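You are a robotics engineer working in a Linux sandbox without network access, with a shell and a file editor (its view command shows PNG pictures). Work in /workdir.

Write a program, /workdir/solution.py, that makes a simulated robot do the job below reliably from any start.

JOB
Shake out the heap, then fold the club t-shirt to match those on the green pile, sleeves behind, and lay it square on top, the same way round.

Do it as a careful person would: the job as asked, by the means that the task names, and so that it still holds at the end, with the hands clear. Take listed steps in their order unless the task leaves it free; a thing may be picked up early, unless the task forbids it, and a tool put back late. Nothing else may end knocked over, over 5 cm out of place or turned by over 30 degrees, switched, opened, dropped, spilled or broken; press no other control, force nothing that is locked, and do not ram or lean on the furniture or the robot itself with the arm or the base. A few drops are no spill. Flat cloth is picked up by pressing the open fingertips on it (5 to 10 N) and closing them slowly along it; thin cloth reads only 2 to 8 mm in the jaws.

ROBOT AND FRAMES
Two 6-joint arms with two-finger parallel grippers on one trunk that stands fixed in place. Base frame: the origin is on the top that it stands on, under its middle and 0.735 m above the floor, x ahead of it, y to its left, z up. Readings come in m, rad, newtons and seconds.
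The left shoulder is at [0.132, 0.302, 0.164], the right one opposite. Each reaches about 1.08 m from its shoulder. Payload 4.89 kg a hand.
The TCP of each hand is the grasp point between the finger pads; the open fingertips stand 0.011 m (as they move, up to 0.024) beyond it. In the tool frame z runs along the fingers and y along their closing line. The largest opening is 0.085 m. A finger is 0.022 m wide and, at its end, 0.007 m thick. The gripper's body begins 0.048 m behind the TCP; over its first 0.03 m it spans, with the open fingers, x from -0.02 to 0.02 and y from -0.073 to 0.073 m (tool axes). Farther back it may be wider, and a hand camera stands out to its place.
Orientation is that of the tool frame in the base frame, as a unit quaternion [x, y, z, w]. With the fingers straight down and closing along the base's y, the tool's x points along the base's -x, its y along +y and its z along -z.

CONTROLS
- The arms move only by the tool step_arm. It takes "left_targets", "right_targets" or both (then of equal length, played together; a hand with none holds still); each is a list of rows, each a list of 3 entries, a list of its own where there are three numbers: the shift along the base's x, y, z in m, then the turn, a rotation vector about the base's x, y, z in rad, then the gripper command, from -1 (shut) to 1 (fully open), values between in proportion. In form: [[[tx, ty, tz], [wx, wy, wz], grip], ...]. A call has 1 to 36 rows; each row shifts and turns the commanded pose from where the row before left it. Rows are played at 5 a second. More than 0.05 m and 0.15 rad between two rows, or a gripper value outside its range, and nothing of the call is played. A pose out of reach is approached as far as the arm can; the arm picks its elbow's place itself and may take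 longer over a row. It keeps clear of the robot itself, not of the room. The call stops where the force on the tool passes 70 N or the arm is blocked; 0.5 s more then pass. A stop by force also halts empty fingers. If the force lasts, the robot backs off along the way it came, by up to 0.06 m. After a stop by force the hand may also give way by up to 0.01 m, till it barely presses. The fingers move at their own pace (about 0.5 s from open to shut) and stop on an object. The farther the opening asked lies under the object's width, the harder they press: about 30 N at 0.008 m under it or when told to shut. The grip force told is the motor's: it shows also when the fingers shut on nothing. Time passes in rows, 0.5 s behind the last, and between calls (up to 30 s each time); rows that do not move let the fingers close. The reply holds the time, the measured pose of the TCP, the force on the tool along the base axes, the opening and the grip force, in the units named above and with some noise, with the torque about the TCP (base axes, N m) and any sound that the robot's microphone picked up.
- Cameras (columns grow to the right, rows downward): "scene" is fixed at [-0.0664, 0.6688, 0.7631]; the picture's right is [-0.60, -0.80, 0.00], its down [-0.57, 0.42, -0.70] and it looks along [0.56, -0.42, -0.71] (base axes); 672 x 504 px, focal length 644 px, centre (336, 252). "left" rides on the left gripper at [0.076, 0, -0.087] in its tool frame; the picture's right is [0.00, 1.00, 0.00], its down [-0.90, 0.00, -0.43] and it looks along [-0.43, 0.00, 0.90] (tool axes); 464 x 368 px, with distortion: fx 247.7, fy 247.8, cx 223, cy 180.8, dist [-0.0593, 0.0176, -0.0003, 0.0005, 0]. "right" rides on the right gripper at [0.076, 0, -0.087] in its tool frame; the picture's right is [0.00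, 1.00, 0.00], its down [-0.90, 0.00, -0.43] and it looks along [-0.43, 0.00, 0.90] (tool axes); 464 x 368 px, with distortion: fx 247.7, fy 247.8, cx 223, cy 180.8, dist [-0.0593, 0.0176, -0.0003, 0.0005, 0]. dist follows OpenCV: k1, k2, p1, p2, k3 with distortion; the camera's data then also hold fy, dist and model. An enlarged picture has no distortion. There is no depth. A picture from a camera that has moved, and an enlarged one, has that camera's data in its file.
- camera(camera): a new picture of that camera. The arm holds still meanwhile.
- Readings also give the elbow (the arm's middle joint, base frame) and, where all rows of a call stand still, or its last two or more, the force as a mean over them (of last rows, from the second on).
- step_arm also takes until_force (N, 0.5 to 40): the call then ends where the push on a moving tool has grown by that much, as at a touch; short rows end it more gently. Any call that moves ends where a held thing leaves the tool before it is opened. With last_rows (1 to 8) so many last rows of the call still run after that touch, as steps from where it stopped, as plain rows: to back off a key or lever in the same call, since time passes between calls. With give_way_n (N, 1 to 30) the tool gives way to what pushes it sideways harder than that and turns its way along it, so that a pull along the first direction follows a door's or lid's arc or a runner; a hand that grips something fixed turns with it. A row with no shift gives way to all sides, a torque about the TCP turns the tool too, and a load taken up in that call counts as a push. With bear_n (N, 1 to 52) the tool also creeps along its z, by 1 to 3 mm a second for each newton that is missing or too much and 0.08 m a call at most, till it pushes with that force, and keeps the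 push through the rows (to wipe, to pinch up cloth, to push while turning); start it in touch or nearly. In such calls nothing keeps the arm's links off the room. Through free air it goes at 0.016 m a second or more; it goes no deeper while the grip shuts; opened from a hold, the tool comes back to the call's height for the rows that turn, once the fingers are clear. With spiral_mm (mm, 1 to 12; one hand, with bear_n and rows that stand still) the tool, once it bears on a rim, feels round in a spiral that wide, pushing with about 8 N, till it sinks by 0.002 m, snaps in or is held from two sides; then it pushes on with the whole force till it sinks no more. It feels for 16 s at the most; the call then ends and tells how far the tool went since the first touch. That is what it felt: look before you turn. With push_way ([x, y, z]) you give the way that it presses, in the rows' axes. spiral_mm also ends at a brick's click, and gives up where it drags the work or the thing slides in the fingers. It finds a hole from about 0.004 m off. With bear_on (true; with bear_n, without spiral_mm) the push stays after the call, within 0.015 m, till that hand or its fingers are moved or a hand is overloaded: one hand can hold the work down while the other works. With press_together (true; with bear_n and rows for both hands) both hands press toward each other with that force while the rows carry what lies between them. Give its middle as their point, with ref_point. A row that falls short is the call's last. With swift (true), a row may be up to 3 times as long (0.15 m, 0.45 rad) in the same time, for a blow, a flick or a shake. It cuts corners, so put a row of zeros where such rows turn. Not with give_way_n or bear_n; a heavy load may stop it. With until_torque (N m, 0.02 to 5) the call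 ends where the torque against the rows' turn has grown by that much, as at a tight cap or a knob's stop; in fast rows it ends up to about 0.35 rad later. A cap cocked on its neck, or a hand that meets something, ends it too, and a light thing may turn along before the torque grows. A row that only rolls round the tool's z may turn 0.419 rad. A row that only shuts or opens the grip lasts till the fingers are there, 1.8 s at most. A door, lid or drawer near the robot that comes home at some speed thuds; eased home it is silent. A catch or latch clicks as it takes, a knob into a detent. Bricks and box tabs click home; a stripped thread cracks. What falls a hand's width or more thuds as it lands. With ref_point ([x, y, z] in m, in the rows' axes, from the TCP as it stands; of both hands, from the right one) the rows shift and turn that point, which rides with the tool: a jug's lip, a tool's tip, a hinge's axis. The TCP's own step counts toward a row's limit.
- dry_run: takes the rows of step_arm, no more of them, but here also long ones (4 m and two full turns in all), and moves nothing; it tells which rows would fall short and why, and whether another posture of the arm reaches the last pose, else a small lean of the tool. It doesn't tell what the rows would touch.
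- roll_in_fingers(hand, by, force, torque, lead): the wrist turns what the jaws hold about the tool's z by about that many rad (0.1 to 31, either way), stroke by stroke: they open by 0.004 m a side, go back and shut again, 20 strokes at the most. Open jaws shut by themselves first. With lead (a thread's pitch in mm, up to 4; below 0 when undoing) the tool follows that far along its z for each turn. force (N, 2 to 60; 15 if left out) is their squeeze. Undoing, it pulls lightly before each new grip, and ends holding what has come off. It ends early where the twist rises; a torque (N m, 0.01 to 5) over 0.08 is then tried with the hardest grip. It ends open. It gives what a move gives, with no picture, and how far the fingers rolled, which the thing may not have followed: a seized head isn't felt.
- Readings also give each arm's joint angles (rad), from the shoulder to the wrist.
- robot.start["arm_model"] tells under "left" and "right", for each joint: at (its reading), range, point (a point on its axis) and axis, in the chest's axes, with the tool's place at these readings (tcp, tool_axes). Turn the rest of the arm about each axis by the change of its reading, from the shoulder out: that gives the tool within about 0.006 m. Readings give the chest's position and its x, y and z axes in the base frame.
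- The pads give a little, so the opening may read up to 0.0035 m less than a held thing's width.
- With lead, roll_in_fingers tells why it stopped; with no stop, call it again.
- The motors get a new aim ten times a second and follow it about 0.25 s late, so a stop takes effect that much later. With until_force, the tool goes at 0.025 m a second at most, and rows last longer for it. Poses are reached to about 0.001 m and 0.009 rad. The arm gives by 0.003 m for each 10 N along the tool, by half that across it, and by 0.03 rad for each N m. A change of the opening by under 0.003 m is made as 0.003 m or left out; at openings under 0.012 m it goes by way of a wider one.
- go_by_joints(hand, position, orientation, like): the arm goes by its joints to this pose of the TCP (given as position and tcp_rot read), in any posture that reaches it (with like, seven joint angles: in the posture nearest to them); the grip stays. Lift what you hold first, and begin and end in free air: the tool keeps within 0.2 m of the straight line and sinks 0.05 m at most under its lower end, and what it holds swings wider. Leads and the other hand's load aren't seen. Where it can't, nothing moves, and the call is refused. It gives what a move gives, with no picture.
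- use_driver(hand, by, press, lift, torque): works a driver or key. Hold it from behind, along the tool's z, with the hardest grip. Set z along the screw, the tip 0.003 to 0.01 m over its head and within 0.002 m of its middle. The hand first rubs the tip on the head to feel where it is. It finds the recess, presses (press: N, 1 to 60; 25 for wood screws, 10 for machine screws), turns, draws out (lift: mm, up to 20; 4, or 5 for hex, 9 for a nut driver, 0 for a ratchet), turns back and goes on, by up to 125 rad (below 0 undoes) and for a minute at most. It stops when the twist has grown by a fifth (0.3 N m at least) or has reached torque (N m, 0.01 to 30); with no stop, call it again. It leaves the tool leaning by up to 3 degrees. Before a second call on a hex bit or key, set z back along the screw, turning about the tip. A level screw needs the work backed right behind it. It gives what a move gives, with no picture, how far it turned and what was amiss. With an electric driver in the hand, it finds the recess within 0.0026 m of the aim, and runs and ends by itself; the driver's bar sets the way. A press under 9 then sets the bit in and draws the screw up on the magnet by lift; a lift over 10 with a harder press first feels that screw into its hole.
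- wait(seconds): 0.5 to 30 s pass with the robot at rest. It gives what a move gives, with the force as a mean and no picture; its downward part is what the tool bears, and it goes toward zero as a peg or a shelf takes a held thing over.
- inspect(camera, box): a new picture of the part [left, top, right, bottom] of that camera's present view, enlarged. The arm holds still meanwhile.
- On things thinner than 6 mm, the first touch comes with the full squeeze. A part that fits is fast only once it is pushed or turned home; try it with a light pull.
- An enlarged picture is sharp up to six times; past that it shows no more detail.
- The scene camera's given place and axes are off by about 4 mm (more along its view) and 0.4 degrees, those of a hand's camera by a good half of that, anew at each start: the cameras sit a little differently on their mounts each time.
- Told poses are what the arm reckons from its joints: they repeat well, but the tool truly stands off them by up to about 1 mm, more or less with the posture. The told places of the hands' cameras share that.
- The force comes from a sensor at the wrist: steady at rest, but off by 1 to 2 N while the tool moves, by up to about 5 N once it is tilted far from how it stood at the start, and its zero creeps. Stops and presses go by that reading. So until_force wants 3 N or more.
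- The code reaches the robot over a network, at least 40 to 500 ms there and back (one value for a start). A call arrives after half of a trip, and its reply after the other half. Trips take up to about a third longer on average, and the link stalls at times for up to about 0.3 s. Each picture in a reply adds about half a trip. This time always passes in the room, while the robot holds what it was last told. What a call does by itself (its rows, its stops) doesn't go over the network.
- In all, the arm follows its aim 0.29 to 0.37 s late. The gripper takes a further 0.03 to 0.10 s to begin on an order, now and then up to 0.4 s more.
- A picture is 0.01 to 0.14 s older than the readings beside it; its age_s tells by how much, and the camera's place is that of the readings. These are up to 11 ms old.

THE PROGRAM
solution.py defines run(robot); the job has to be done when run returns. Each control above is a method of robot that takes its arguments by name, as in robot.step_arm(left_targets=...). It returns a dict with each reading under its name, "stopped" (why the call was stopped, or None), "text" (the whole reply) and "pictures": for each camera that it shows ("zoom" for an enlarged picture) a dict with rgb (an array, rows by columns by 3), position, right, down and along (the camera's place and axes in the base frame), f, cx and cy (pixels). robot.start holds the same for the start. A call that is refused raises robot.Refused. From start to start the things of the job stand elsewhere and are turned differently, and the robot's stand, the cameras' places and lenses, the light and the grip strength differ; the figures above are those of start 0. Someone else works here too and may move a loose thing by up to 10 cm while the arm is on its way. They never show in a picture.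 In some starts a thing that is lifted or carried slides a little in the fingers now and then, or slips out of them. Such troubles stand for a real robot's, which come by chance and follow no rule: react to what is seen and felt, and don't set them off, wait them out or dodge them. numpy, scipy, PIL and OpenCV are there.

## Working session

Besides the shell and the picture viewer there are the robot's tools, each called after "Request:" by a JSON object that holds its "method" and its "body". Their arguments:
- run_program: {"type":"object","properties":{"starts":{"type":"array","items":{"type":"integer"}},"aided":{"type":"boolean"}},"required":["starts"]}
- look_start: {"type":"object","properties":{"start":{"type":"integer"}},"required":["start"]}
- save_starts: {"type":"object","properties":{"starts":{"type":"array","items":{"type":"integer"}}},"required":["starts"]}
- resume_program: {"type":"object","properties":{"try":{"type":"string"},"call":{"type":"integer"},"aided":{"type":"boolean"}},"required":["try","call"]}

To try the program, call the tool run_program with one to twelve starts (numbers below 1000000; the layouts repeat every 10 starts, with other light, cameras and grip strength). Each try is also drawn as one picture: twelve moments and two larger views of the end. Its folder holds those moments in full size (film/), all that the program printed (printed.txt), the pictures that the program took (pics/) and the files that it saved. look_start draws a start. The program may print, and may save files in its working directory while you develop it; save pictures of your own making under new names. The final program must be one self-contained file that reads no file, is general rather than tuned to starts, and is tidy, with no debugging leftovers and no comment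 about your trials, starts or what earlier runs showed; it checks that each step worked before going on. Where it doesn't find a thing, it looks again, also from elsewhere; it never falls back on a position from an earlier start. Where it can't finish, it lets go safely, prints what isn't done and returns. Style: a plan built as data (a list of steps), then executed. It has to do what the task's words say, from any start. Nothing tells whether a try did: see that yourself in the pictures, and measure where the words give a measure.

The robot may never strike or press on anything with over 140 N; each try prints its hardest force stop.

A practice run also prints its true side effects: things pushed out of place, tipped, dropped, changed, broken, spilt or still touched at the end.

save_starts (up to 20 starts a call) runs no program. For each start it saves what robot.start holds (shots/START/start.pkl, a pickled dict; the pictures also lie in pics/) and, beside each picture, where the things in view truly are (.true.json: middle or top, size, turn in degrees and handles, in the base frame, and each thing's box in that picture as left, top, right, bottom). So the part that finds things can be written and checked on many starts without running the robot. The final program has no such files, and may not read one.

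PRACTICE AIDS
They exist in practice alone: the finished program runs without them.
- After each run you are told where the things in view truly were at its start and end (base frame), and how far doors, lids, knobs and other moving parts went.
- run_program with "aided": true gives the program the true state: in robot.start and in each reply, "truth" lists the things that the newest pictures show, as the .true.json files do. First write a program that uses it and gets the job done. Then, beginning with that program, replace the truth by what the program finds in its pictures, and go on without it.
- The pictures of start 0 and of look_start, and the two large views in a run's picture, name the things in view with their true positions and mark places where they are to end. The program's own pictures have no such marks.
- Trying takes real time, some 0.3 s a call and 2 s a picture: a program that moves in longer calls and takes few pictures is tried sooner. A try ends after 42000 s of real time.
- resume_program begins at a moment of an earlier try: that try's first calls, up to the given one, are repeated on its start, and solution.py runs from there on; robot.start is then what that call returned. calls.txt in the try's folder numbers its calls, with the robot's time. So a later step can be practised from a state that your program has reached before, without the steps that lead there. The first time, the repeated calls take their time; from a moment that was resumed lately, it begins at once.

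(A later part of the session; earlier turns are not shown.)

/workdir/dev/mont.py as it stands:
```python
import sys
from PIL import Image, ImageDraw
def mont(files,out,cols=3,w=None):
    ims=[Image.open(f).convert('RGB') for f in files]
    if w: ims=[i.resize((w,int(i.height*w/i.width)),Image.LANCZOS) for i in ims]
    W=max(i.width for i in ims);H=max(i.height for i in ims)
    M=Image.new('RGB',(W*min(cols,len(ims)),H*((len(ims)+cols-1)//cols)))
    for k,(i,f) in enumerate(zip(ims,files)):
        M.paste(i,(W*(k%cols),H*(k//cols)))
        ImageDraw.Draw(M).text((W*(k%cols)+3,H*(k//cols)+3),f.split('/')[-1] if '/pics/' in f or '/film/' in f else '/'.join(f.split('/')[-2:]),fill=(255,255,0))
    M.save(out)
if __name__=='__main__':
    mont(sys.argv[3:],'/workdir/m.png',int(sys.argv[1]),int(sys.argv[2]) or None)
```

```bash
cd /workdir; cat runs/011_start5/log.txt | cut -c1-260
```

```text
[c1 2s 3.3] move  l:[.329,.5,.35][0,25,0] F[-.2,-1.1,.4] o.0852 r:[.35,.046,.428][68,-26,-65] F[-3.0,-3.8,-1.2] o.0852
    pic left [[.28,.535,.002],[.262,.455,.005],[.209,.433,.001],[.351,.542,.001]] [.309,.356,.009] .17 .088
[c3 8s 6.8] down  l:[.345,.56,.029][74,0,0] F[-.4,.5,.2] o.0595
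[c4 50s 10.7] press  l:[.346,.56,.024][74,0,0] F[.5,.2,5.7] o.0044
    pinched [[.28,.535,.002],[.261,.455,.005],[.209,.433,.001],[.342,.546,.001]] [.309,.356,.009] .17 .088
[c5 124s 15.9] move  l:[.419,.22,.828][-10,-51,9] F[1.3,3.0,-3.0] o.0044
    hung [[.429,.149,.531],[.47,.266,.347],[.466,.213,.352],[.426,.219,.801]] [.372,.174,.56] .1 .842
    pic right [[.428,.149,.531],[.473,.266,.348],[.468,.211,.352],[.426,.219,.801]] [.372,.176,.56] .1 .842
[c7 142s 17.5] move  r:[.39,.119,.372][46,-49,-51] F[-3.0,-4.0,.0] o.0852
    pic right [[.419,.152,.529],[.454,.282,.347],[.445,.214,.349],[.426,.219,.801]] [.362,.181,.56] .1 .842
    tip [0.468, 0.2, 0.351] [0.436, 0.21, 0.344] [0.505, 0.285, 0.345] 0.014
    doubtful tip
[c9 200s 22.4] take  r:[.495,.294,.365][47,-48,-51] F[-3.6,-3.7,-.5] o.002
    taken [[.427,.165,.527],[.508,.325,.366],[.475,.278,.355],[.427,.219,.801]] [.37,.185,.558] .11 .842
D 0.474
[c10 269s 29.1] swap  l:[.351,-.046,.428][-68,-26,65] F[2.0,.7,-3.5] o.0852 r:[.421,-.22,.83][150,-51,-9] F[-2.1,-1.5,-.6] o.002
    pic left [[.414,-.238,.274],[.389,-.23,.45],[.414,-.236,.851],[.373,-.231,.326]] [.4,-.304,.597] .08 .852
[c12 280s 30.7] move  l:[.342,-.136,.305][-51,-45,54] F[2.0,1.3,-3.1] o.0852
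    pic left [[.413,-.228,.273],[.389,-.225,.45],[.414,-.236,.851],[.374,-.223,.326]] [.399,-.301,.596] .08 .852
    tip [0.414, -0.223, 0.285] [0.416, -0.225, 0.28] [0.417, -0.229, 0.282] 0.0018
[c14 336s 38.0] take  l:[.419,-.229,.296][-51,-44,54] F[1.4,1.7,-3.5] o.0036
    taken [[.419,-.226,.274],[.393,-.234,.451],[.414,-.236,.851],[.399,-.223,.329]] [.396,-.308,.598] .08 .852
D 0.533
[c15 373s 41.5] move  l:[.329,.257,.58][-90,0,10] F[-.8,.5,-.5] o.0032 r:[.329,-.257,.581][90,0,-10] F[-.1,.0,-.2] o.002
[c16 396s 44.3] stretch STOP stopped in row 9 (left hand): the force on the tool changed by as much as was asked; the c l:[.33,.3,.58][-90,0,10] F[-.2,-2.7,-.6] o.0032 r:[.329,-.299,.581][90,0,-10] F[-.2,2.0,-.5] o.002
w 0.587
[c17 402s 45.3] move  l:[.33,.293,.581][-90,0,10] F[.2,-1.3,-.4] o.0032 r:[.33,-.294,.58][90,0,-10] F[-.4,1.4,-.2] o.002
[c18 423s 47.6] shake  l:[.33,.293,.58][-90,0,10] F[.1,-1.3,-1.0] o.0032 r:[.33,-.294,.58][90,0,-10] F[-.1,1.3,-.8] o.002
    shaken [[.331,.314,.571],[.304,.038,.381],[.326,-.314,.598],[.148,.121,.379]] [.26,-.135,.408] .31 .607
[c19 489s 54.5] lay  l:[-.075,.211,.041][-48,0,0] F[1.7,-.3,-.5] o.0032 r:[.319,-.225,.04][132,0,0] F[-.7,1.1,-.3] o.002
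    laid [[-.089,.228,.035],[.236,.127,.006],[.328,-.241,.062],[.224,.247,.008]] [.327,-.019,.002] .48 .068
[c20 501s 56.5] letgo  l:[-.092,.229,.161][-48,-1,-1] F[-1.0,.8,.1] o.0304 r:[.335,-.244,.16][132,0,0] F[.2,.4,-.1] o.03
[c21 504s 61.1] top  l:[.414,.17,.385][0,35,0] F[-1.2,-1.7,.1] o.0852 r:[.414,-.171,.385][0,35,0] F[.1,.1,-.5] o.0848
    pic left [[-.074,.197,.007],[.241,.126,.007],[.327,-.225,.02],[.22,.246,.008]] [.337,-.019,.002] .56 .032
    pic right [[-.074,.197,.007],[.241,.126,.007],[.327,-.225,.02],[.22,.246,.008]] [.337,-.019,.002] .56 .032
side left has hem 188
[c24 513s 68.0] down  l:[-.053,.188,.03][8,0,0] F[-.2,.8,.8] o.0464 r:[.224,.224,.03][188,0,0] F[.0,.8,.5] o.0439
[c25 543s 70.7] press  l:[-.053,.187,.027][8,0,0] F[-.7,-.3,6.7] o.0032 r:[.224,.224,.026][188,0,0] F[-1.3,-1.0,7.7] o.0032
    pinched [[-.069,.186,.012],[.238,.144,.007],[.328,-.206,.019],[.224,.225,.001]] [.335,.001,.002] .55 .032
[c26 603s 75.9] move  l:[.33,.17,.578][-90,0,10] F[-.3,-.5,-.7] o.0029 r:[.329,-.171,.578][90,0,-10] F[-.2,.2,-.9] o.0032
    up [[.33,.182,.562],[.387,.19,.289],[.318,-.061,.058],[.33,-.168,.552]] [.325,-.196,.299] .1 .572
[c27 614s 77.1] move  l:[.33,.17,.58][-90,0,10] F[.2,.8,-.2] o.0029 r:[.33,-.17,.58][90,0,-10] F[.0,-.3,-1.2] o.0032
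[c28 633s 79.2] stretch STOP stopped in row 8 (left hand): the force on the tool changed by as much as was asked; the c l:[.33,.196,.58][-90,0,10] F[.3,-1.7,-.9] o.0029 r:[.33,-.196,.579][90,0,-10] F[.1,1.5,-.6] o.0032
w 0.38
[c29 641s 80.1] move  l:[.33,.19,.58][-90,0,10] F[-.1,-.4,-.6] o.0029 r:[.331,-.19,.58][90,0,-10] F[.1,1.1,-.3] o.0032
[c30 662s 82.4] shake  l:[.329,.19,.58][-90,0,10] F[.2,-.9,-.5] o.0029 r:[.331,-.19,.58][90,0,-10] F[-.2,1.2,-.1] o.0032
    pic scene [[.329,.203,.564],[.237,.208,.3],[.296,-.032,.075],[.331,-.187,.555]] [.284,-.179,.307] .18 .575
[c32 730s 89.0] lay  l:[.116,.154,.036][-112,0,0] F[-.5,-.9,.9] o.0029 r:[-.024,-.201,.036][68,-2,3] F[2.0,1.5,.5] o.0032
    laid [[.122,.168,.023],[.356,.156,.009],[.476,-.204,-.004],[-.023,-.204,.011]] [.204,-.283,.002] .83 .029
[c33 748s 91.3] letgo  l:[.095,.169,.156][-112,4,-4] F[-.3,.6,-.1] o.03 r:[-.048,-.209,.156][68,-2,3] F[.2,.2,-.1] o.03
[c34 788s 95.7] top  l:[.414,.17,.385][0,34,0] F[-.5,-1.6,.3] o.0852 r:[.414,-.17,.385][0,34,0] F[-.1,.3,-.3] o.0848
    pic left [[.123,.172,.011],[.357,.156,.008],[.474,-.209,-.002],[-.029,-.113,.015]] [.196,-.277,.002] .82 .032
    pic right [[.123,.172,.011],[.357,.156,.008],[.474,-.209,-.002],[-.029,-.113,.015]] [.196,-.277,.002] .82 .032
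face down False
side left has hem 106
[c37 833s 100.3] down  l:[.342,.143,.028][-74,0,0] F[.3,.6,1.0] o.0449 r:[.443,-.207,.029][106,0,0] F[.1,-.2,.6] o.0449
[c38 874s 104.0] press  l:[.342,.143,.026][-74,0,0] F[.4,.7,3.1] o.0032 r:[.444,-.207,.026][106,0,0] F[.3,.8,5.4] o.0032
    pinched [[.054,.159,.002],[.341,.149,.011],[.457,-.215,.001],[-.028,-.131,.015]] [.215,-.274,.002] .84 .025
[c39 915s 107.6] move  l:[.329,.171,.578][-90,0,10] F[.4,1.2,-.5] o.0032 r:[.328,-.17,.578][90,0,-10] F[-.4,.2,-.8] o.0032
    up [[.343,.254,.257],[.33,.175,.562],[.337,-.175,.542],[.318,-.067,.079]] [.273,-.189,.327] .15 .577
[c40 927s 108.8] move  l:[.33,.169,.58][-90,0,10] F[.2,.8,-.3] o.0032 r:[.331,-.17,.58][90,0,-10] F[-.5,.2,-.6] o.0032
[c41 946s 111.1] stretch  l:[.331,.209,.581][-90,0,10] F[.2,-1.6,-1.1] o.0032 r:[.331,-.21,.58][90,0,-10] F[-.3,1.7,-.1] o.0032
w 0.407
[c42 952s 112.1] move  l:[.33,.204,.58][-90,0,10] F[.2,.1,.3] o.0032 r:[.33,-.203,.58][90,0,-10] F[.0,.7,-.3] o.0032
[c43 968s 114.5] shake  l:[.33,.204,.58][-90,0,10] F[.8,-.2,-.5] o.0032 r:[.33,-.204,.58][90,0,-10] F[.1,1.0,-.4] o.0032
    pic scene [[.288,.27,.254],[.33,.207,.564],[.338,-.208,.543],[.27,-.047,.097]] [.293,-.214,.324] .2 .579
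[c45 1027s 121.1] lay  l:[.115,.155,.036][-111,0,0] F[-.1,-.2,1.3] o.0032 r:[-.033,-.225,.036][68,-4,8] F[1.5,1.6,.3] o.0032
    laid [[.411,.124,.007],[.118,.16,.021],[-.024,-.244,.01],[.452,-.244,.002]] [.176,-.317,.002] .93 .035
[c46 1046s 123.4] letgo  l:[.094,.169,.155][-111,4,-5] F[.1,.5,.4] o.0304 r:[-.058,-.232,.156][68,-4,8] F[-.1,.1,.0] o.0304
[c47 1079s 127.8] top  l:[.414,.17,.385][0,35,0] F[-.9,-1.6,.3] o.0852 r:[.414,-.17,.384][0,35,0] F[.2,.1,-.1] o.0852
    pic left [[.406,.125,.007],[.09,.152,.015],[-.025,-.239,.011],[.452,-.244,.002]] [.177,-.318,.002] .95 .023
    pic right [[.406,.125,.007],[.09,.152,.015],[-.025,-.239,.011],[.452,-.244,.002]] [.177,-.318,.002] .95 .023
face down True
[c50 1110s 133.2] down  l:[.109,.134,.032][-95,0,0] F[.2,.4,.8] o.0244 r:[.004,-.242,.031][84,-5,16] F[.3,.2,1.7] o.0241
[c51 1139s 135.5] press  l:[.121,.133,.027][-95,0,0] F[-1.7,.5,7.1] o.0012 r:[.016,-.244,.029][85,-5,15] F[-1.2,.8,3.4] o.002
    pinched [[.406,.126,.005],[.112,.151,.008],[.003,-.245,.009],[.452,-.244,.002]] [.177,-.318,.002] .93 .025
[c52 1194s 138.9] fold  l:[.175,.128,.035][-95,30,-3] F[-.3,-1.2,.9] o.0012 r:[.211,-.26,.034][85,30,-2] F[.4,.5,-.1] o.002
    pic scene [[.406,.125,.005],[.144,.147,.018],[.117,-.244,.025],[.452,-.244,.002]] [.177,-.319,.002] .74 .04
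[c54 1216s 141.3] letgo  l:[.2,.126,.154][-95,30,-3] F[-.2,-1.1,.1] o.0252 r:[.235,-.263,.155][85,29,-2] F[.4,-.1,-.2] o.0248
[c55 1219s 144.4] top  l:[.414,.169,.385][0,34,0] F[-.6,-2.0,.3] o.0852 r:[.414,-.17,.385][0,35,0] F[.2,-.5,-.9] o.0848
    pic left [[.406,.125,.005],[.14,.147,.013],[.116,-.243,.024],[.452,-.244,.002]] [.177,-.319,.002] .74 .039
    pic right [[.406,.125,.005],[.14,.147,.013],[.116,-.243,.024],[.452,-.244,.002]] [.177,-.319,.002] .74 .039
[c58 1227s 148.8] down  l:[.384,.111,.032][-95,0,0] F[.3,1.1,.8] o.0244 r:[.424,-.243,.032][85,0,0] F[-.1,.1,.8] o.0252
[c59 1254s 151.1] press  l:[.372,.112,.026][-95,0,0] F[2.5,1.1,6.6] o.0023 r:[.412,-.241,.026][85,0,0] F[1.4,-.5,5.4] o.0016
    pinched [[.386,.126,.001],[.14,.147,.013],[.118,-.243,.024],[.431,-.241,.001]] [.179,-.319,.002] .72 .039
[c60 1307s 154.6] fold  l:[.317,.117,.034][-95,-30,3] F[.8,2.5,-.5] o.0023 r:[.219,-.219,.035][85,-19,14] F[-.2,.2,.8] o.0016
    pic scene [[.342,.131,.012],[.14,.147,.013],[.118,-.243,.024],[.241,-.206,.016]] [.179,-.319,.002] .58 .046
[c62 1327s 157.2] letgo  l:[.292,.119,.154][-95,-30,3] F[1.0,3.0,-.1] o.0252 r:[.194,-.216,.154][85,-13,21] F[.0,.7,.4] o.0248
[c63 1330s 160.9] top  l:[.414,.171,.385][0,34,0] F[-.6,-1.8,.2] o.0852 r:[.413,-.169,.385][0,35,0] F[.2,.3,-.2] o.0852
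    pic left [[.349,.131,.011],[.14,.147,.013],[.117,-.243,.024],[.246,-.201,.018]] [.179,-.319,.002] .59 .045
    pic right [[.349,.131,.011],[.14,.147,.013],[.117,-.243,.024],[.246,-.201,.018]] [.179,-.319,.002] .59 .045
[c66 1336s 164.7] down  l:[.323,.103,.028][-5,22,-2] F[-.5,-.8,2.2] o.0404 r:[.168,.117,.03][-5,-5,1] F[-.7,.1,1.3] o.04
[c67 1361s 167.0] press  l:[.321,.084,.029][-5,22,-2] F[-.6,1.5,7.4] o.004 r:[.167,.098,.029][-5,-5,0] F[-.4,2.7,7.7] o.0044
    pinched [[.344,.095,.006],[.152,.127,.017],[.117,-.238,.024],[.246,-.2,.018]] [.179,-.319,.002] .55 .045
[c68 1436s 173.4] fold  l:[.303,-.204,.048][-5,22,-10] F[-.6,.0,1.9] o.004 r:[.138,-.186,.05][-5,-3,1] F[1.6,.5,.5] o.0044
    pic scene [[.327,-.192,.027],[.113,-.162,.046],[.131,-.162,.008],[.261,-.13,.021]] [.19,-.243,.002] .29 .049
[c70 1460s 176.0] letgo  l:[.301,-.228,.168][-5,21,-9] F[.3,-.6,1.1] o.0252 r:[.136,-.21,.17][-5,9,16] F[.3,1.2,.3] o.0252
[c71 1462s 178.9] top  l:[.413,.169,.386][0,34,0] F[-.3,-1.8,1.1] o.0852
[c72 1464s 181.3] top  l:[.414,.17,.385][0,34,0] F[-.6,-2.0,.9] o.0852 r:[.414,-.17,.385][0,35,0] F[.7,.0,-.5] o.0852
    pic left [[.318,-.196,.036],[.111,-.214,.044],[.131,-.161,.01],[.26,-.129,.021]] [.19,-.243,.002] .29 .05
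    pic right [[.318,-.196,.036],[.111,-.214,.044],[.131,-.161,.01],[.26,-.129,.021]] [.19,-.243,.002] .29 .05
[c75 1467s 185.2] move  l:[.139,.719,.3][10,25,0] F[-.4,-1.0,.6] o.0852
    pic left [[.318,-.196,.036],[.111,-.214,.044],[.131,-.161,.01],[.26,-.129,.021]] [.19,-.243,.002] .29 .05
[c77 1471s 187.4] move  l:[.36,.501,.38][0,10,0] F[.2,.6,.7] o.0852 r:[.459,-.1,.6][24,0,0] F[-.2,.6,-.2] o.0852
carry yaw -5.187631449051182 96.18763144905118
[c78 1478s 192.4] down  l:[.214,-.228,.034][-5,0,0] F[.3,.7,.6] o.0605
[c79 1499s 194.7] press  l:[.217,-.199,.029][-5,0,0] F[-.1,-.5,4.5] o.0029
    pinched [[.307,-.199,.036],[.115,-.222,.041],[.131,-.162,.01],[.259,-.13,.021]] [.191,-.236,.002] .29 .049
[c80 1547s 201.1] carry  l:[.215,.681,.307][91,0,0] F[.4,.6,.4] o.0023
    pic scene [[.205,.684,.138],[.181,.663,.127],[.251,.476,.012],[.33,.559,.033]] [.337,.431,.002] .32 .294
[c82 1577s 204.7] drape  l:[-.072,.675,.078][91,-20,0] F[1.4,1.8,.6] o.0029
    pic scene [[.085,.716,.043],[.1,.662,.043],[.211,.49,.013],[.241,.583,.039]] [.309,.475,.002] .38 .077
[c84 1590s 207.0] letgo  l:[-.096,.674,.199][91,-20,0] F[.3,1.5,.3] o.0408
[c85 1593s 211.5] move  l:[.14,.72,.3][10,25,0] F[.2,-.7,.7] o.0852
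    pic left [[.086,.716,.043],[.101,.663,.043],[.211,.49,.013],[.244,.584,.033]] [.309,.476,.002] .39 .075
```

View /workdir/start0/pics/000_scene.png

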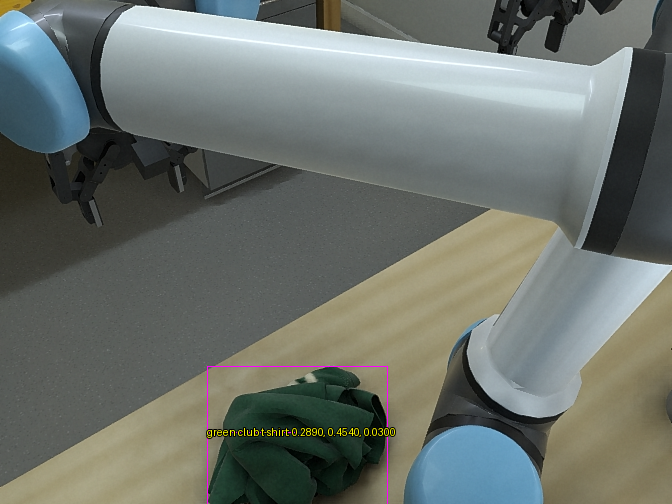

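```bash
cd /workdir; python3 dev/tops.py 0.0016 3 runs/011_start5/top_0{23,36,49,57,65,74}*.pkl; cp m.png m1.png; python3 dev/mont.py 3 500 runs/011_start5/pics/{071,080,090,104,106}_scene.png runs/011_start5/pics/{098,109}_left.png runs/011_start5/pics/095_right.png runs/011_start5/pics/094_left.png
```

```text
(no output)
```

View /workdir/m1.png

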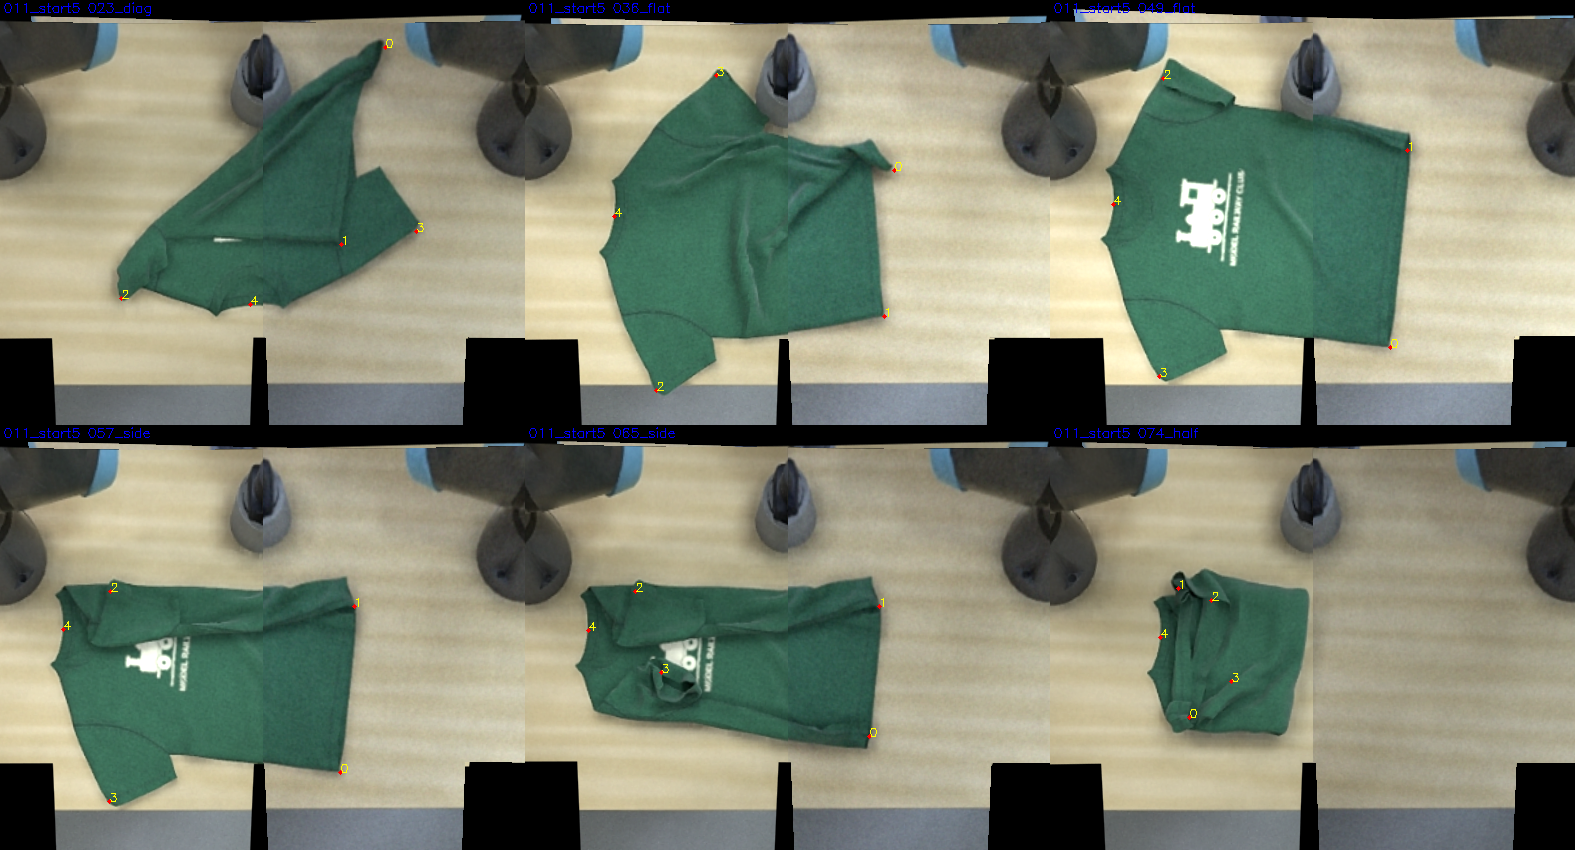

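View /workdir/m.png

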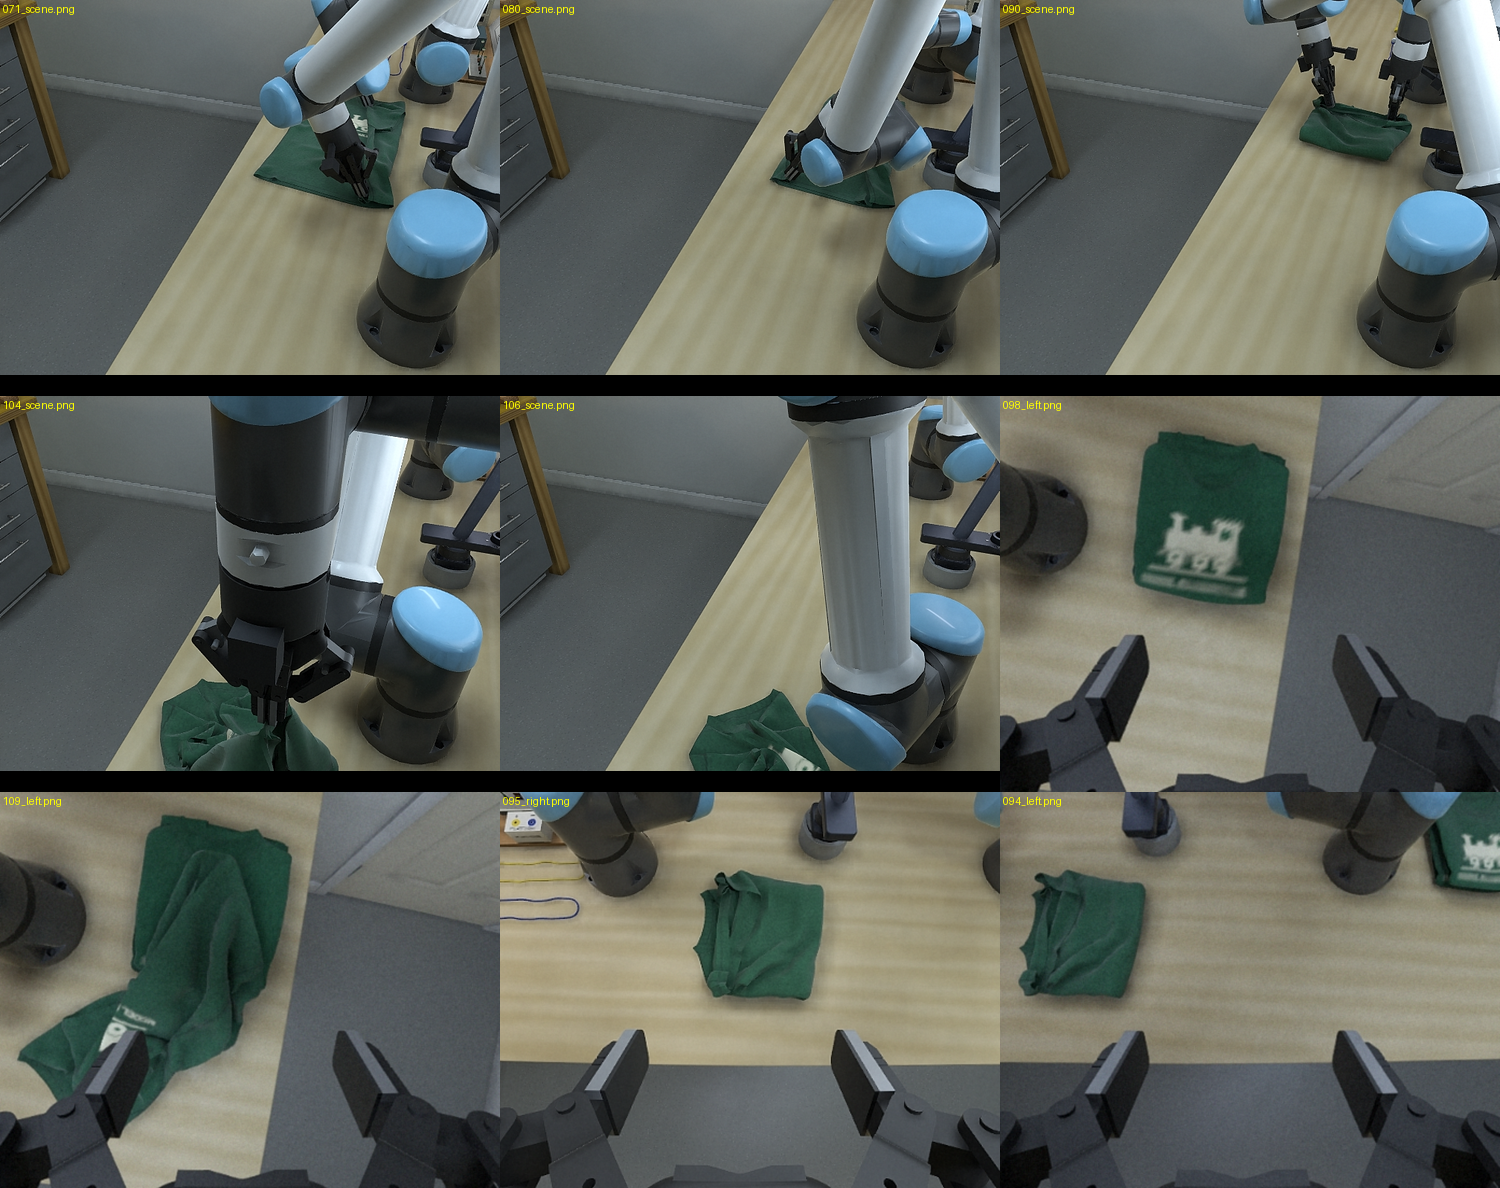

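```bash
cd /workdir; python3 dev/tops.py 0.0017 4 runs/011_start0/top_*.pkl runs/011_start3/top_*.pkl; sed -n '/c24 /,$p' runs/011_start0/log.txt | cut -c1-220 | head -60; grep -n -A3 'c68' runs/011_start3/log.txt | cut -c1-250; tail -22 runs/011_start3/calls.txt | cut -c1-250; cat runs/011_start3/printed.txt
```

```text
[c24 665s 78.6] down  l:[-.036,.186,.03][8,0,0] F[.4,-.4,1.3] o.0452 r:[.282,.232,.029][188,0,0] F[.1,.2,.8] o.0448
[c25 757s 86.7] press  l:[-.035,.184,.028][8,0,0] F[.8,-2.4,6.1] o.002 r:[.282,.232,.027][188,0,0] F[.3,-.4,6.5] o.0032
    pinched [[-.049,.188,.015],[.253,.135,.013],[.319,-.226,.014],[.283,.232,.001]] [.369,-.004,.002] .63 .028
[c26 830s 92.0] move  l:[.33,.171,.577][-90,0,10] F[-.4,-1.3,-.2] o.0015 r:[.329,-.17,.577][90,0,-10] F[.1,1.2,-1.0] o.0032
    up [[.336,.184,.56],[.385,.227,.249],[.315,-.064,.055],[.33,-.167,.551]] [.309,-.198,.297] .14 .573
[c27 845s 93.3] move  l:[.329,.169,.58][-90,0,10] F[.1,-.7,.1] o.0015 r:[.33,-.17,.58][90,0,-10] F[-.7,.7,-.1] o.0032
[c28 869s 96.3] stretch STOP stopped in row 8 (left hand): the force on the tool changed by as much as was asked; the c l:[.33,.209,.58][-90,0,10] F[-.2,-2.9,.2] o.0015 r:[.33,-.21,.58][90,0,-10] F[-1.1,3.4,-.5] o.0032
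w 0.407
[c29 879s 97.3] move  l:[.33,.203,.58][-90,0,10] F[-.1,-2.1,.2] o.0015 r:[.33,-.203,.58][90,0,-10] F[-.9,1.1,-.6] o.0032
[c30 902s 99.8] shake  l:[.33,.204,.58][-90,0,10] F[.2,-2.1,-.2] o.0015 r:[.33,-.204,.581][90,0,-10] F[-.4,2.0,-.7] o.0032
    pic scene [[.338,.216,.562],[.241,.235,.252],[.283,-.061,.074],[.331,-.2,.555]] [.308,-.197,.303] .21 .576
[c32 959s 106.9] lay  l:[.116,.154,.036][-112,0,0] F[-.1,-2.3,.2] o.0015 r:[-.033,-.226,.036][68,-4,8] F[1.8,1.1,.1] o.0032
    laid [[.129,.165,.019],[.411,.099,.011],[.471,-.236,.004],[-.031,-.23,.011]] [.194,-.31,.002] .9 .028
[c33 971s 109.3] letgo  l:[.096,.169,.156][-111,4,-5] F[.3,-.5,.3] o.0295 r:[-.057,-.233,.155][68,-4,8] F[.2,.3,-.9] o.03
[c34 974s 114.7] top  l:[.414,.169,.386][0,35,0] F[1.2,-.3,.7] o.0848 r:[.412,-.168,.385][0,35,0] F[.2,-1.8,.5] o.0853
    pic left [[.102,.17,.002],[.415,.1,.011],[.47,-.236,.004],[-.056,-.174,.012]] [.191,-.309,.002] .92 .02
    pic right [[.102,.17,.002],[.415,.1,.011],[.47,-.236,.004],[-.056,-.174,.012]] [.191,-.309,.002] .92 .02
face down False
side left has hem 98
[c37 983s 120.7] down  l:[.399,.088,.03][-82,0,0] F[-.1,-.2,.4] o.0448 r:[.445,-.234,.03][98,0,0] F[.5,.4,-.1] o.0452
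[c38 1020s 124.3] press  l:[.399,.088,.026][-82,0,0] F[.1,-.6,5.4] o.0041 r:[.445,-.234,.027][98,0,0] F[-1.0,-.2,5.4] o.0036
    pinched [[.115,.174,.002],[.4,.097,.002],[.447,-.241,.0],[-.045,-.184,.012]] [.21,-.308,.002] .92 .021
[c39 1066s 128.2] move  l:[.329,.17,.578][-90,0,10] F[.2,-.9,-.2] o.0041 r:[.329,-.17,.577][90,0,-10] F[-.6,.4,-.9] o.0032
    up [[.357,.244,.263],[.33,.174,.552],[.33,-.173,.551],[.321,-.049,.065]] [.283,-.191,.311] .14 .573
[c40 1079s 129.5] move  l:[.331,.17,.58][-90,0,10] F[-.3,.0,-.5] o.0041 r:[.331,-.17,.58][90,0,-10] F[-.5,.6,-.9] o.0032
[c41 1103s 132.3] stretch STOP stopped in row 8 (left hand): the force on the tool changed by as much as was asked; the c l:[.331,.209,.579][-90,0,10] F[.3,-3.5,-.2] o.0041 r:[.33,-.21,.58][90,0,-10] F[-.7,2.9,-.2] o.003
w 0.407
[c42 1115s 133.4] move  l:[.33,.204,.581][-90,0,10] F[.4,-1.3,-.4] o.0041 r:[.331,-.203,.581][90,0,-10] F[-1.3,1.8,-.6] o.0032
[c43 1147s 135.8] shake  l:[.33,.204,.581][-90,0,10] F[-.2,-1.9,-.1] o.0041 r:[.33,-.203,.58][90,0,-10] F[.0,1.9,-.8] o.0032
    pic scene [[.239,.263,.277],[.331,.208,.555],[.332,-.206,.553],[.262,-.039,.092]] [.275,-.189,.315] .21 .575
[c45 1250s 142.8] lay  l:[.116,.154,.036][-111,0,0] F[-1.1,-2.2,1.3] o.0041 r:[-.033,-.226,.036][68,-4,8] F[2.7,1.5,-.2] o.0032
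    laid [[.397,.137,.01],[.12,.161,.011],[-.033,-.236,.011],[.465,-.216,.002]] [.192,-.305,.002] .91 .03
[c46 1282s 145.2] letgo  l:[.095,.169,.155][-111,5,-5] F[-.1,-1.0,1.0] o.03 r:[-.057,-.233,.155][68,-4,8] F[.9,.1,-1.1] o.0304
[c47 1312s 149.8] top  l:[.413,.171,.385][0,35,0] F[.7,-.2,.5] o.0853 r:[.414,-.17,.385][0,35,0] F[.2,-.9,-.3] o.0853
    pic left [[.404,.141,.011],[.113,.161,.016],[-.031,-.21,.008],[.464,-.217,.002]] [.189,-.304,.002] .93 .02
    pic right [[.404,.141,.011],[.113,.161,.016],[-.031,-.21,.008],[.464,-.217,.002]] [.189,-.304,.002] .93 .02
face down True
99:[c68 1071s 172.3] fold  l:[.353,.193,.055][-6,22,-3] F[-1.5,-.2,.0] o.0036 r:[.19,.215,.028][-6,-5,1] F[-.4,-.7,2.3] o.0032
100-   SHORT left 0.379 0.124
101-   SHORT right 0.384 0.078
102-    pic scene [[.369,.22,.051],[.139,.257,.008],[.018,-.13,.014],[.291,-.144,.019]] [.221,-.222,.002] .72 .055
65 164.1 s camera
66 167.8 s step_arm
67 170.2 s step_arm
68 172.3 s step_arm
69 172.4 s camera
70 174.8 s step_arm
71 176.6 s step_arm
72 179.6 s step_arm
73 179.7 s camera
74 179.9 s camera
75 183.8 s step_arm
76 183.9 s camera
77 186.2 s step_arm
78 191.2 s step_arm
79 193.6 s step_arm
80 199.6 s step_arm
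81 199.8 s camera
82 203.5 s step_arm
83 203.7 s camera
84 206.0 s step_arm
85 210.4 s step_arm
86 210.5 s camera
real 1294 calls 86
```

View /workdir/m.png

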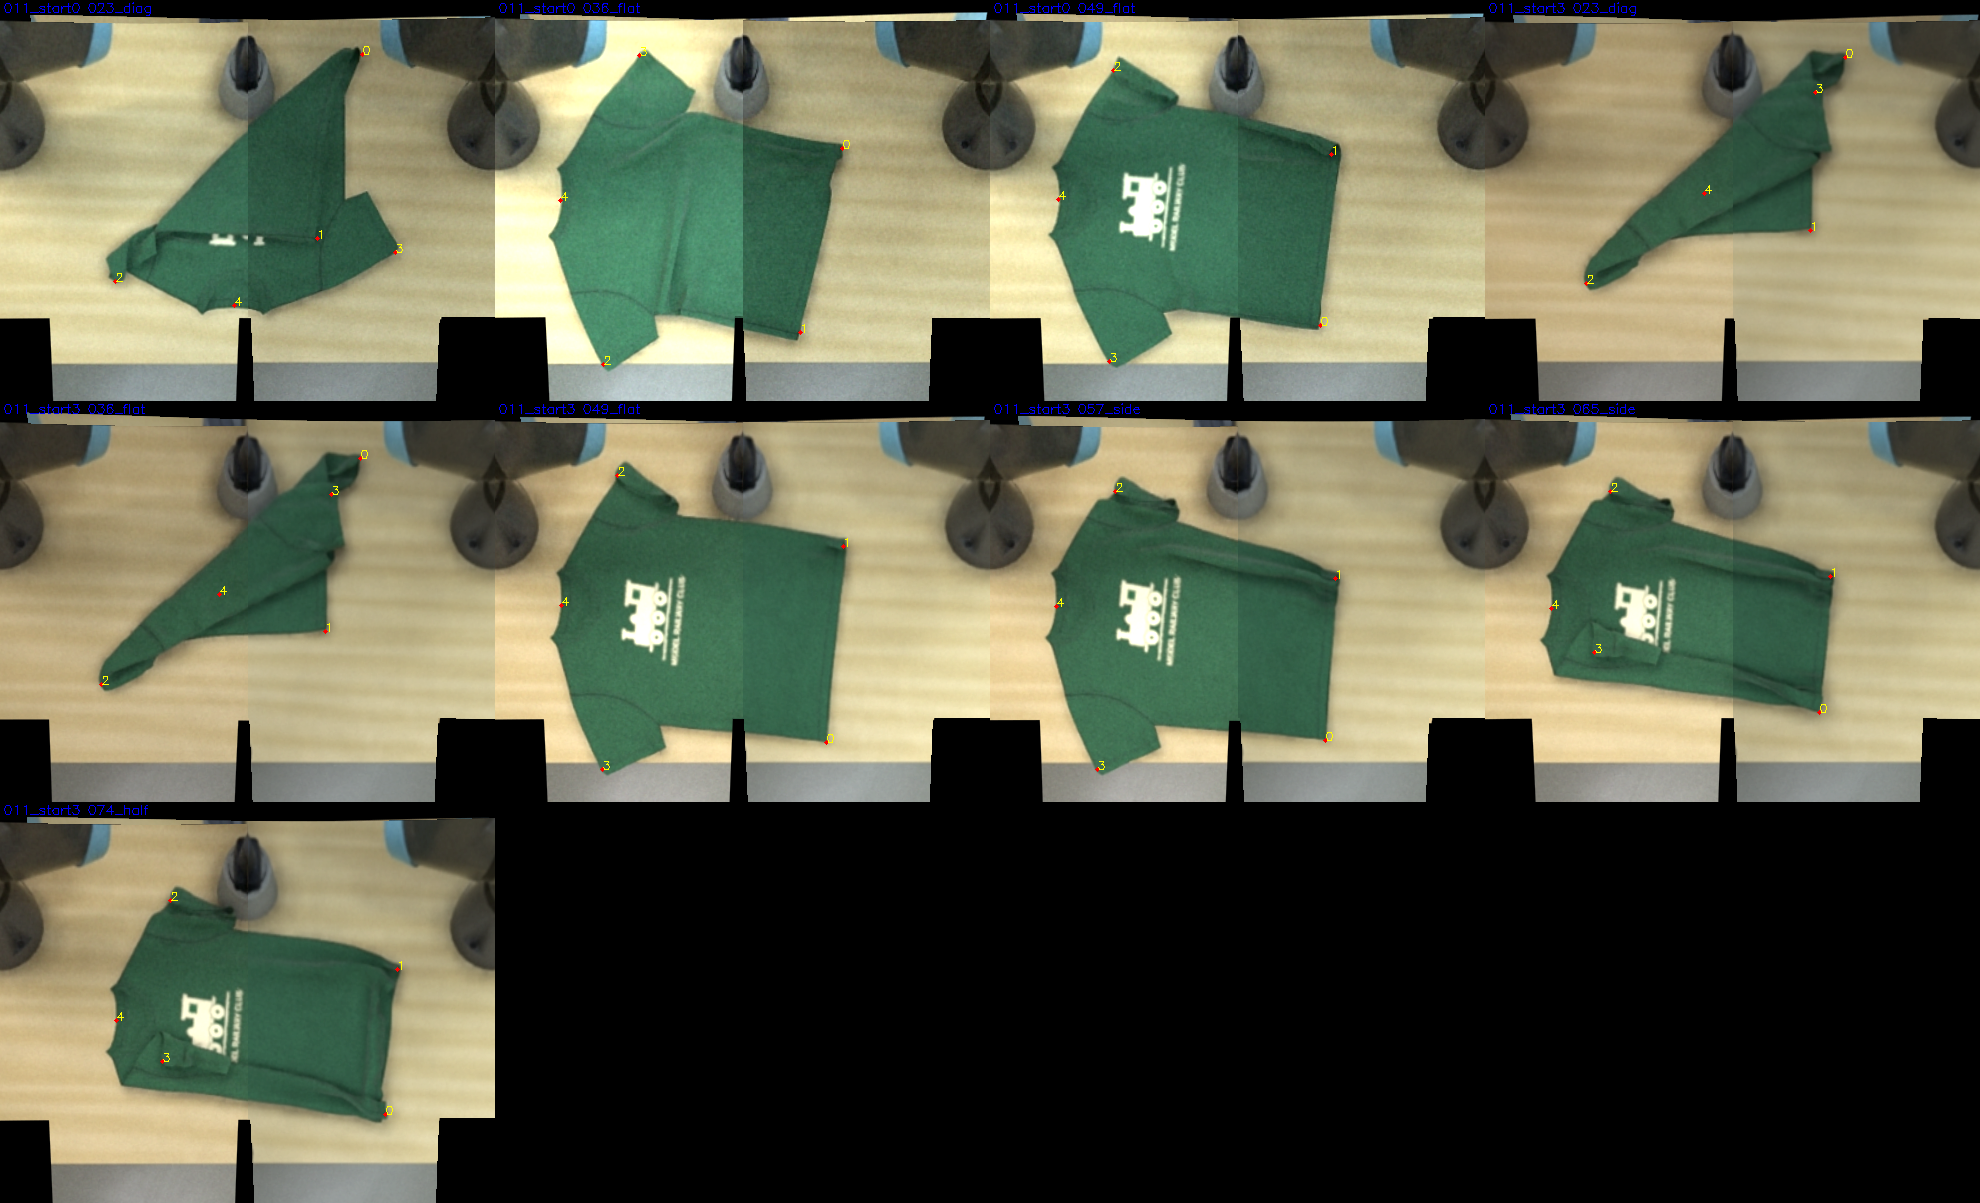

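```bash
cd /workdir; cat dev/kin.py
```

```text
import numpy as np, pickle
from scipy.spatial.transform import Rotation as Rot
M=pickle.load(open('/workdir/shots/0/start.pkl','rb'))['arm_model']
CH=np.array([0,0,0.164])
IDX=[0,1,3,4,5,6]
def fk(h,q):
    m=M[h]; R=np.eye(3); t=np.zeros(3); pts=[];axs=[]
    for i in IDX:
        p=np.array(m['point'][i])+CH; a=np.array(m['axis'][i]); a=a/np.linalg.norm(a)
        pts.append(R@p+t); axs.append(R@a)
        Q=Rot.from_rotvec(a*(q[i]-m['at'][i])).as_matrix()
        t=t+R@(p-Q@p); R=R@Q
    return R@(np.array(m['tcp'])+CH)+t, R@np.array(m['tool_axes']).T, np.array(pts), np.array(axs)
def ik(h,p,R,q0=None,it=60):
    q=np.array(M[h]['at'] if q0 is None else q0,float); Rm=R.as_matrix()
    rg=np.array(M[h]['range'])
    for _ in range(it):
        P,Q,pts,axs=fk(h,q)
        e=np.r_[p-P,0.3*Rot.from_matrix(Rm@Q.T).as_rotvec()]
        if np.linalg.norm(e)<1e-4: break
        J=np.r_[np.cross(axs,P-pts).T,0.3*axs.T]
        d=J.T@np.linalg.solve(J@J.T+1e-4*np.eye(6),e); d*=min(1,0.3/np.abs(d).max())
        q[IDX]+=d; q=np.clip(q,rg[:,0],rg[:,1])
    return q,np.linalg.norm(e)
def follow(h,poses,q0=None,verbose=True):
    q=np.array(M[h]['at'] if q0 is None else q0,float); P,Q,_,_=fk(h,q); Q=Rot.from_matrix(Q)
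    for p,R in poses:
        p=np.array(p,float); w=(R*Q.inv()).as_rotvec(); n=int(max(np.linalg.norm(p-P)/0.045,np.linalg.norm(w)/0.14))+1; worst=0;jump=0
        for i in range(1,n+1):
            q2,e=ik(h,P+(p-P)*i/n,Rot.from_rotvec(w*i/n)*Q,q); worst=max(worst,e); jump=max(jump,np.abs(q2-q).max()); q=q2
        P,Q=p,R
        if verbose:
            pts=fk(h,q)[2]
            print(h,np.round(p,2),'q',np.round(q[IDX],2),'err %.3f/%.3f jump %.2f'%(e,worst,jump),'elbow',np.round(pts[2],2),'w1',np.round(pts[3],2),'w2',np.round(pts[5],2))
    return q
def capsules(h,q,o=0.085):
    P,Q,pts,axs=fk(h,q); off=(pts[1]-pts[0])/np.linalg.norm(pts[1]-pts[0]); x,y,z=Q.T; C=P-0.242*z
    return {'base':(pts[0]*[1,1,0],pts[0]+[0,0,0.02],0.068),'shoulder':(pts[0],pts[0]+0.15*off,0.065),'upper':(pts[1],pts[2]+0.131*off,0.055),'elbow':(pts[2],pts[2]+0.14*off,0.062),
      'fore':(pts[2],pts[3],0.045),'w1':(pts[3]-0.015*off,pts[4],0.045),'w2':(pts[4]+0.2*(pts[4]-C),C,0.045),'hand':(C-0.02*z,P-0.10*z,0.044),
      'knuckle':(P-0.055*z-(0.03+o*0.3)*y,P-0.055*z+(0.03+o*0.3)*y,0.02),'cam':(P+0.08*x-0.10*z,P+0.05*x-0.12*z,0.027),'box':(P-0.04*x-0.115*z,P-0.03*x-0.115*z,0.027)}
FIX={'mastfoot':(np.array([0,0,0.]),np.array([0,0,0.03]),0.05),'bracket':(np.array([-0.07,0,0.105]),np.array([0.055,0,0.105]),0.026),'mast':(np.array([0,0,0.12]),np.array([-0.14,0,0.8]),0.018)}
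def cdist(a,b):
    t=np.linspace(0,1,16)[:,None]; A=a[0]+(a[1]-a[0])*t; d=b[1]-b[0]
    s=np.clip((A-b[0])@d/(d@d),0,1)[:,None]; return np.linalg.norm(A-b[0]-s*d,axis=1).min()-a[2]-b[2]
def clearances(q,o):
    C={h:capsules(h,q[h],o[h]) for h in q}; out={}
    for h in C:
        for n,c in C[h].items():
            if n in('base','shoulder'): continue
            out[f'{h}.{n}-window']=min(c[0][0],c[1][0])-c[2]+0.275
            if max(c[0][2],c[1][2])>0.3: out[f'{h}.{n}-windowshelf']=np.linalg.norm(np.maximum(np.array(c[:2])[:,:2]-[-0.255,-0.56],0),axis=1).min()-c[2]-0.05
            out[f'{h}.{n}-table']=min(c[0][2],c[1][2])-c[2]+(0.012 if n=='knuckle' else 0) if min(c[0][0],c[1][0])-c[2]<0.467 else 1
            for m,f in FIX.items(): out[f'{h}.{n}-{m}']=cdist(c,f)
            if n in('hand','knuckle','cam','box','w2'):
                for m in('base','shoulder','upper')+(('fore',) if n!='w2' else ()): out[f'{h}.{n}-{m}']=cdist(c,C[h][m])
    for n,c in C['left'].items():
        for m,d in C['right'].items(): out[f'L.{n}-R.{m}']=cdist(c,d)
    return out
```

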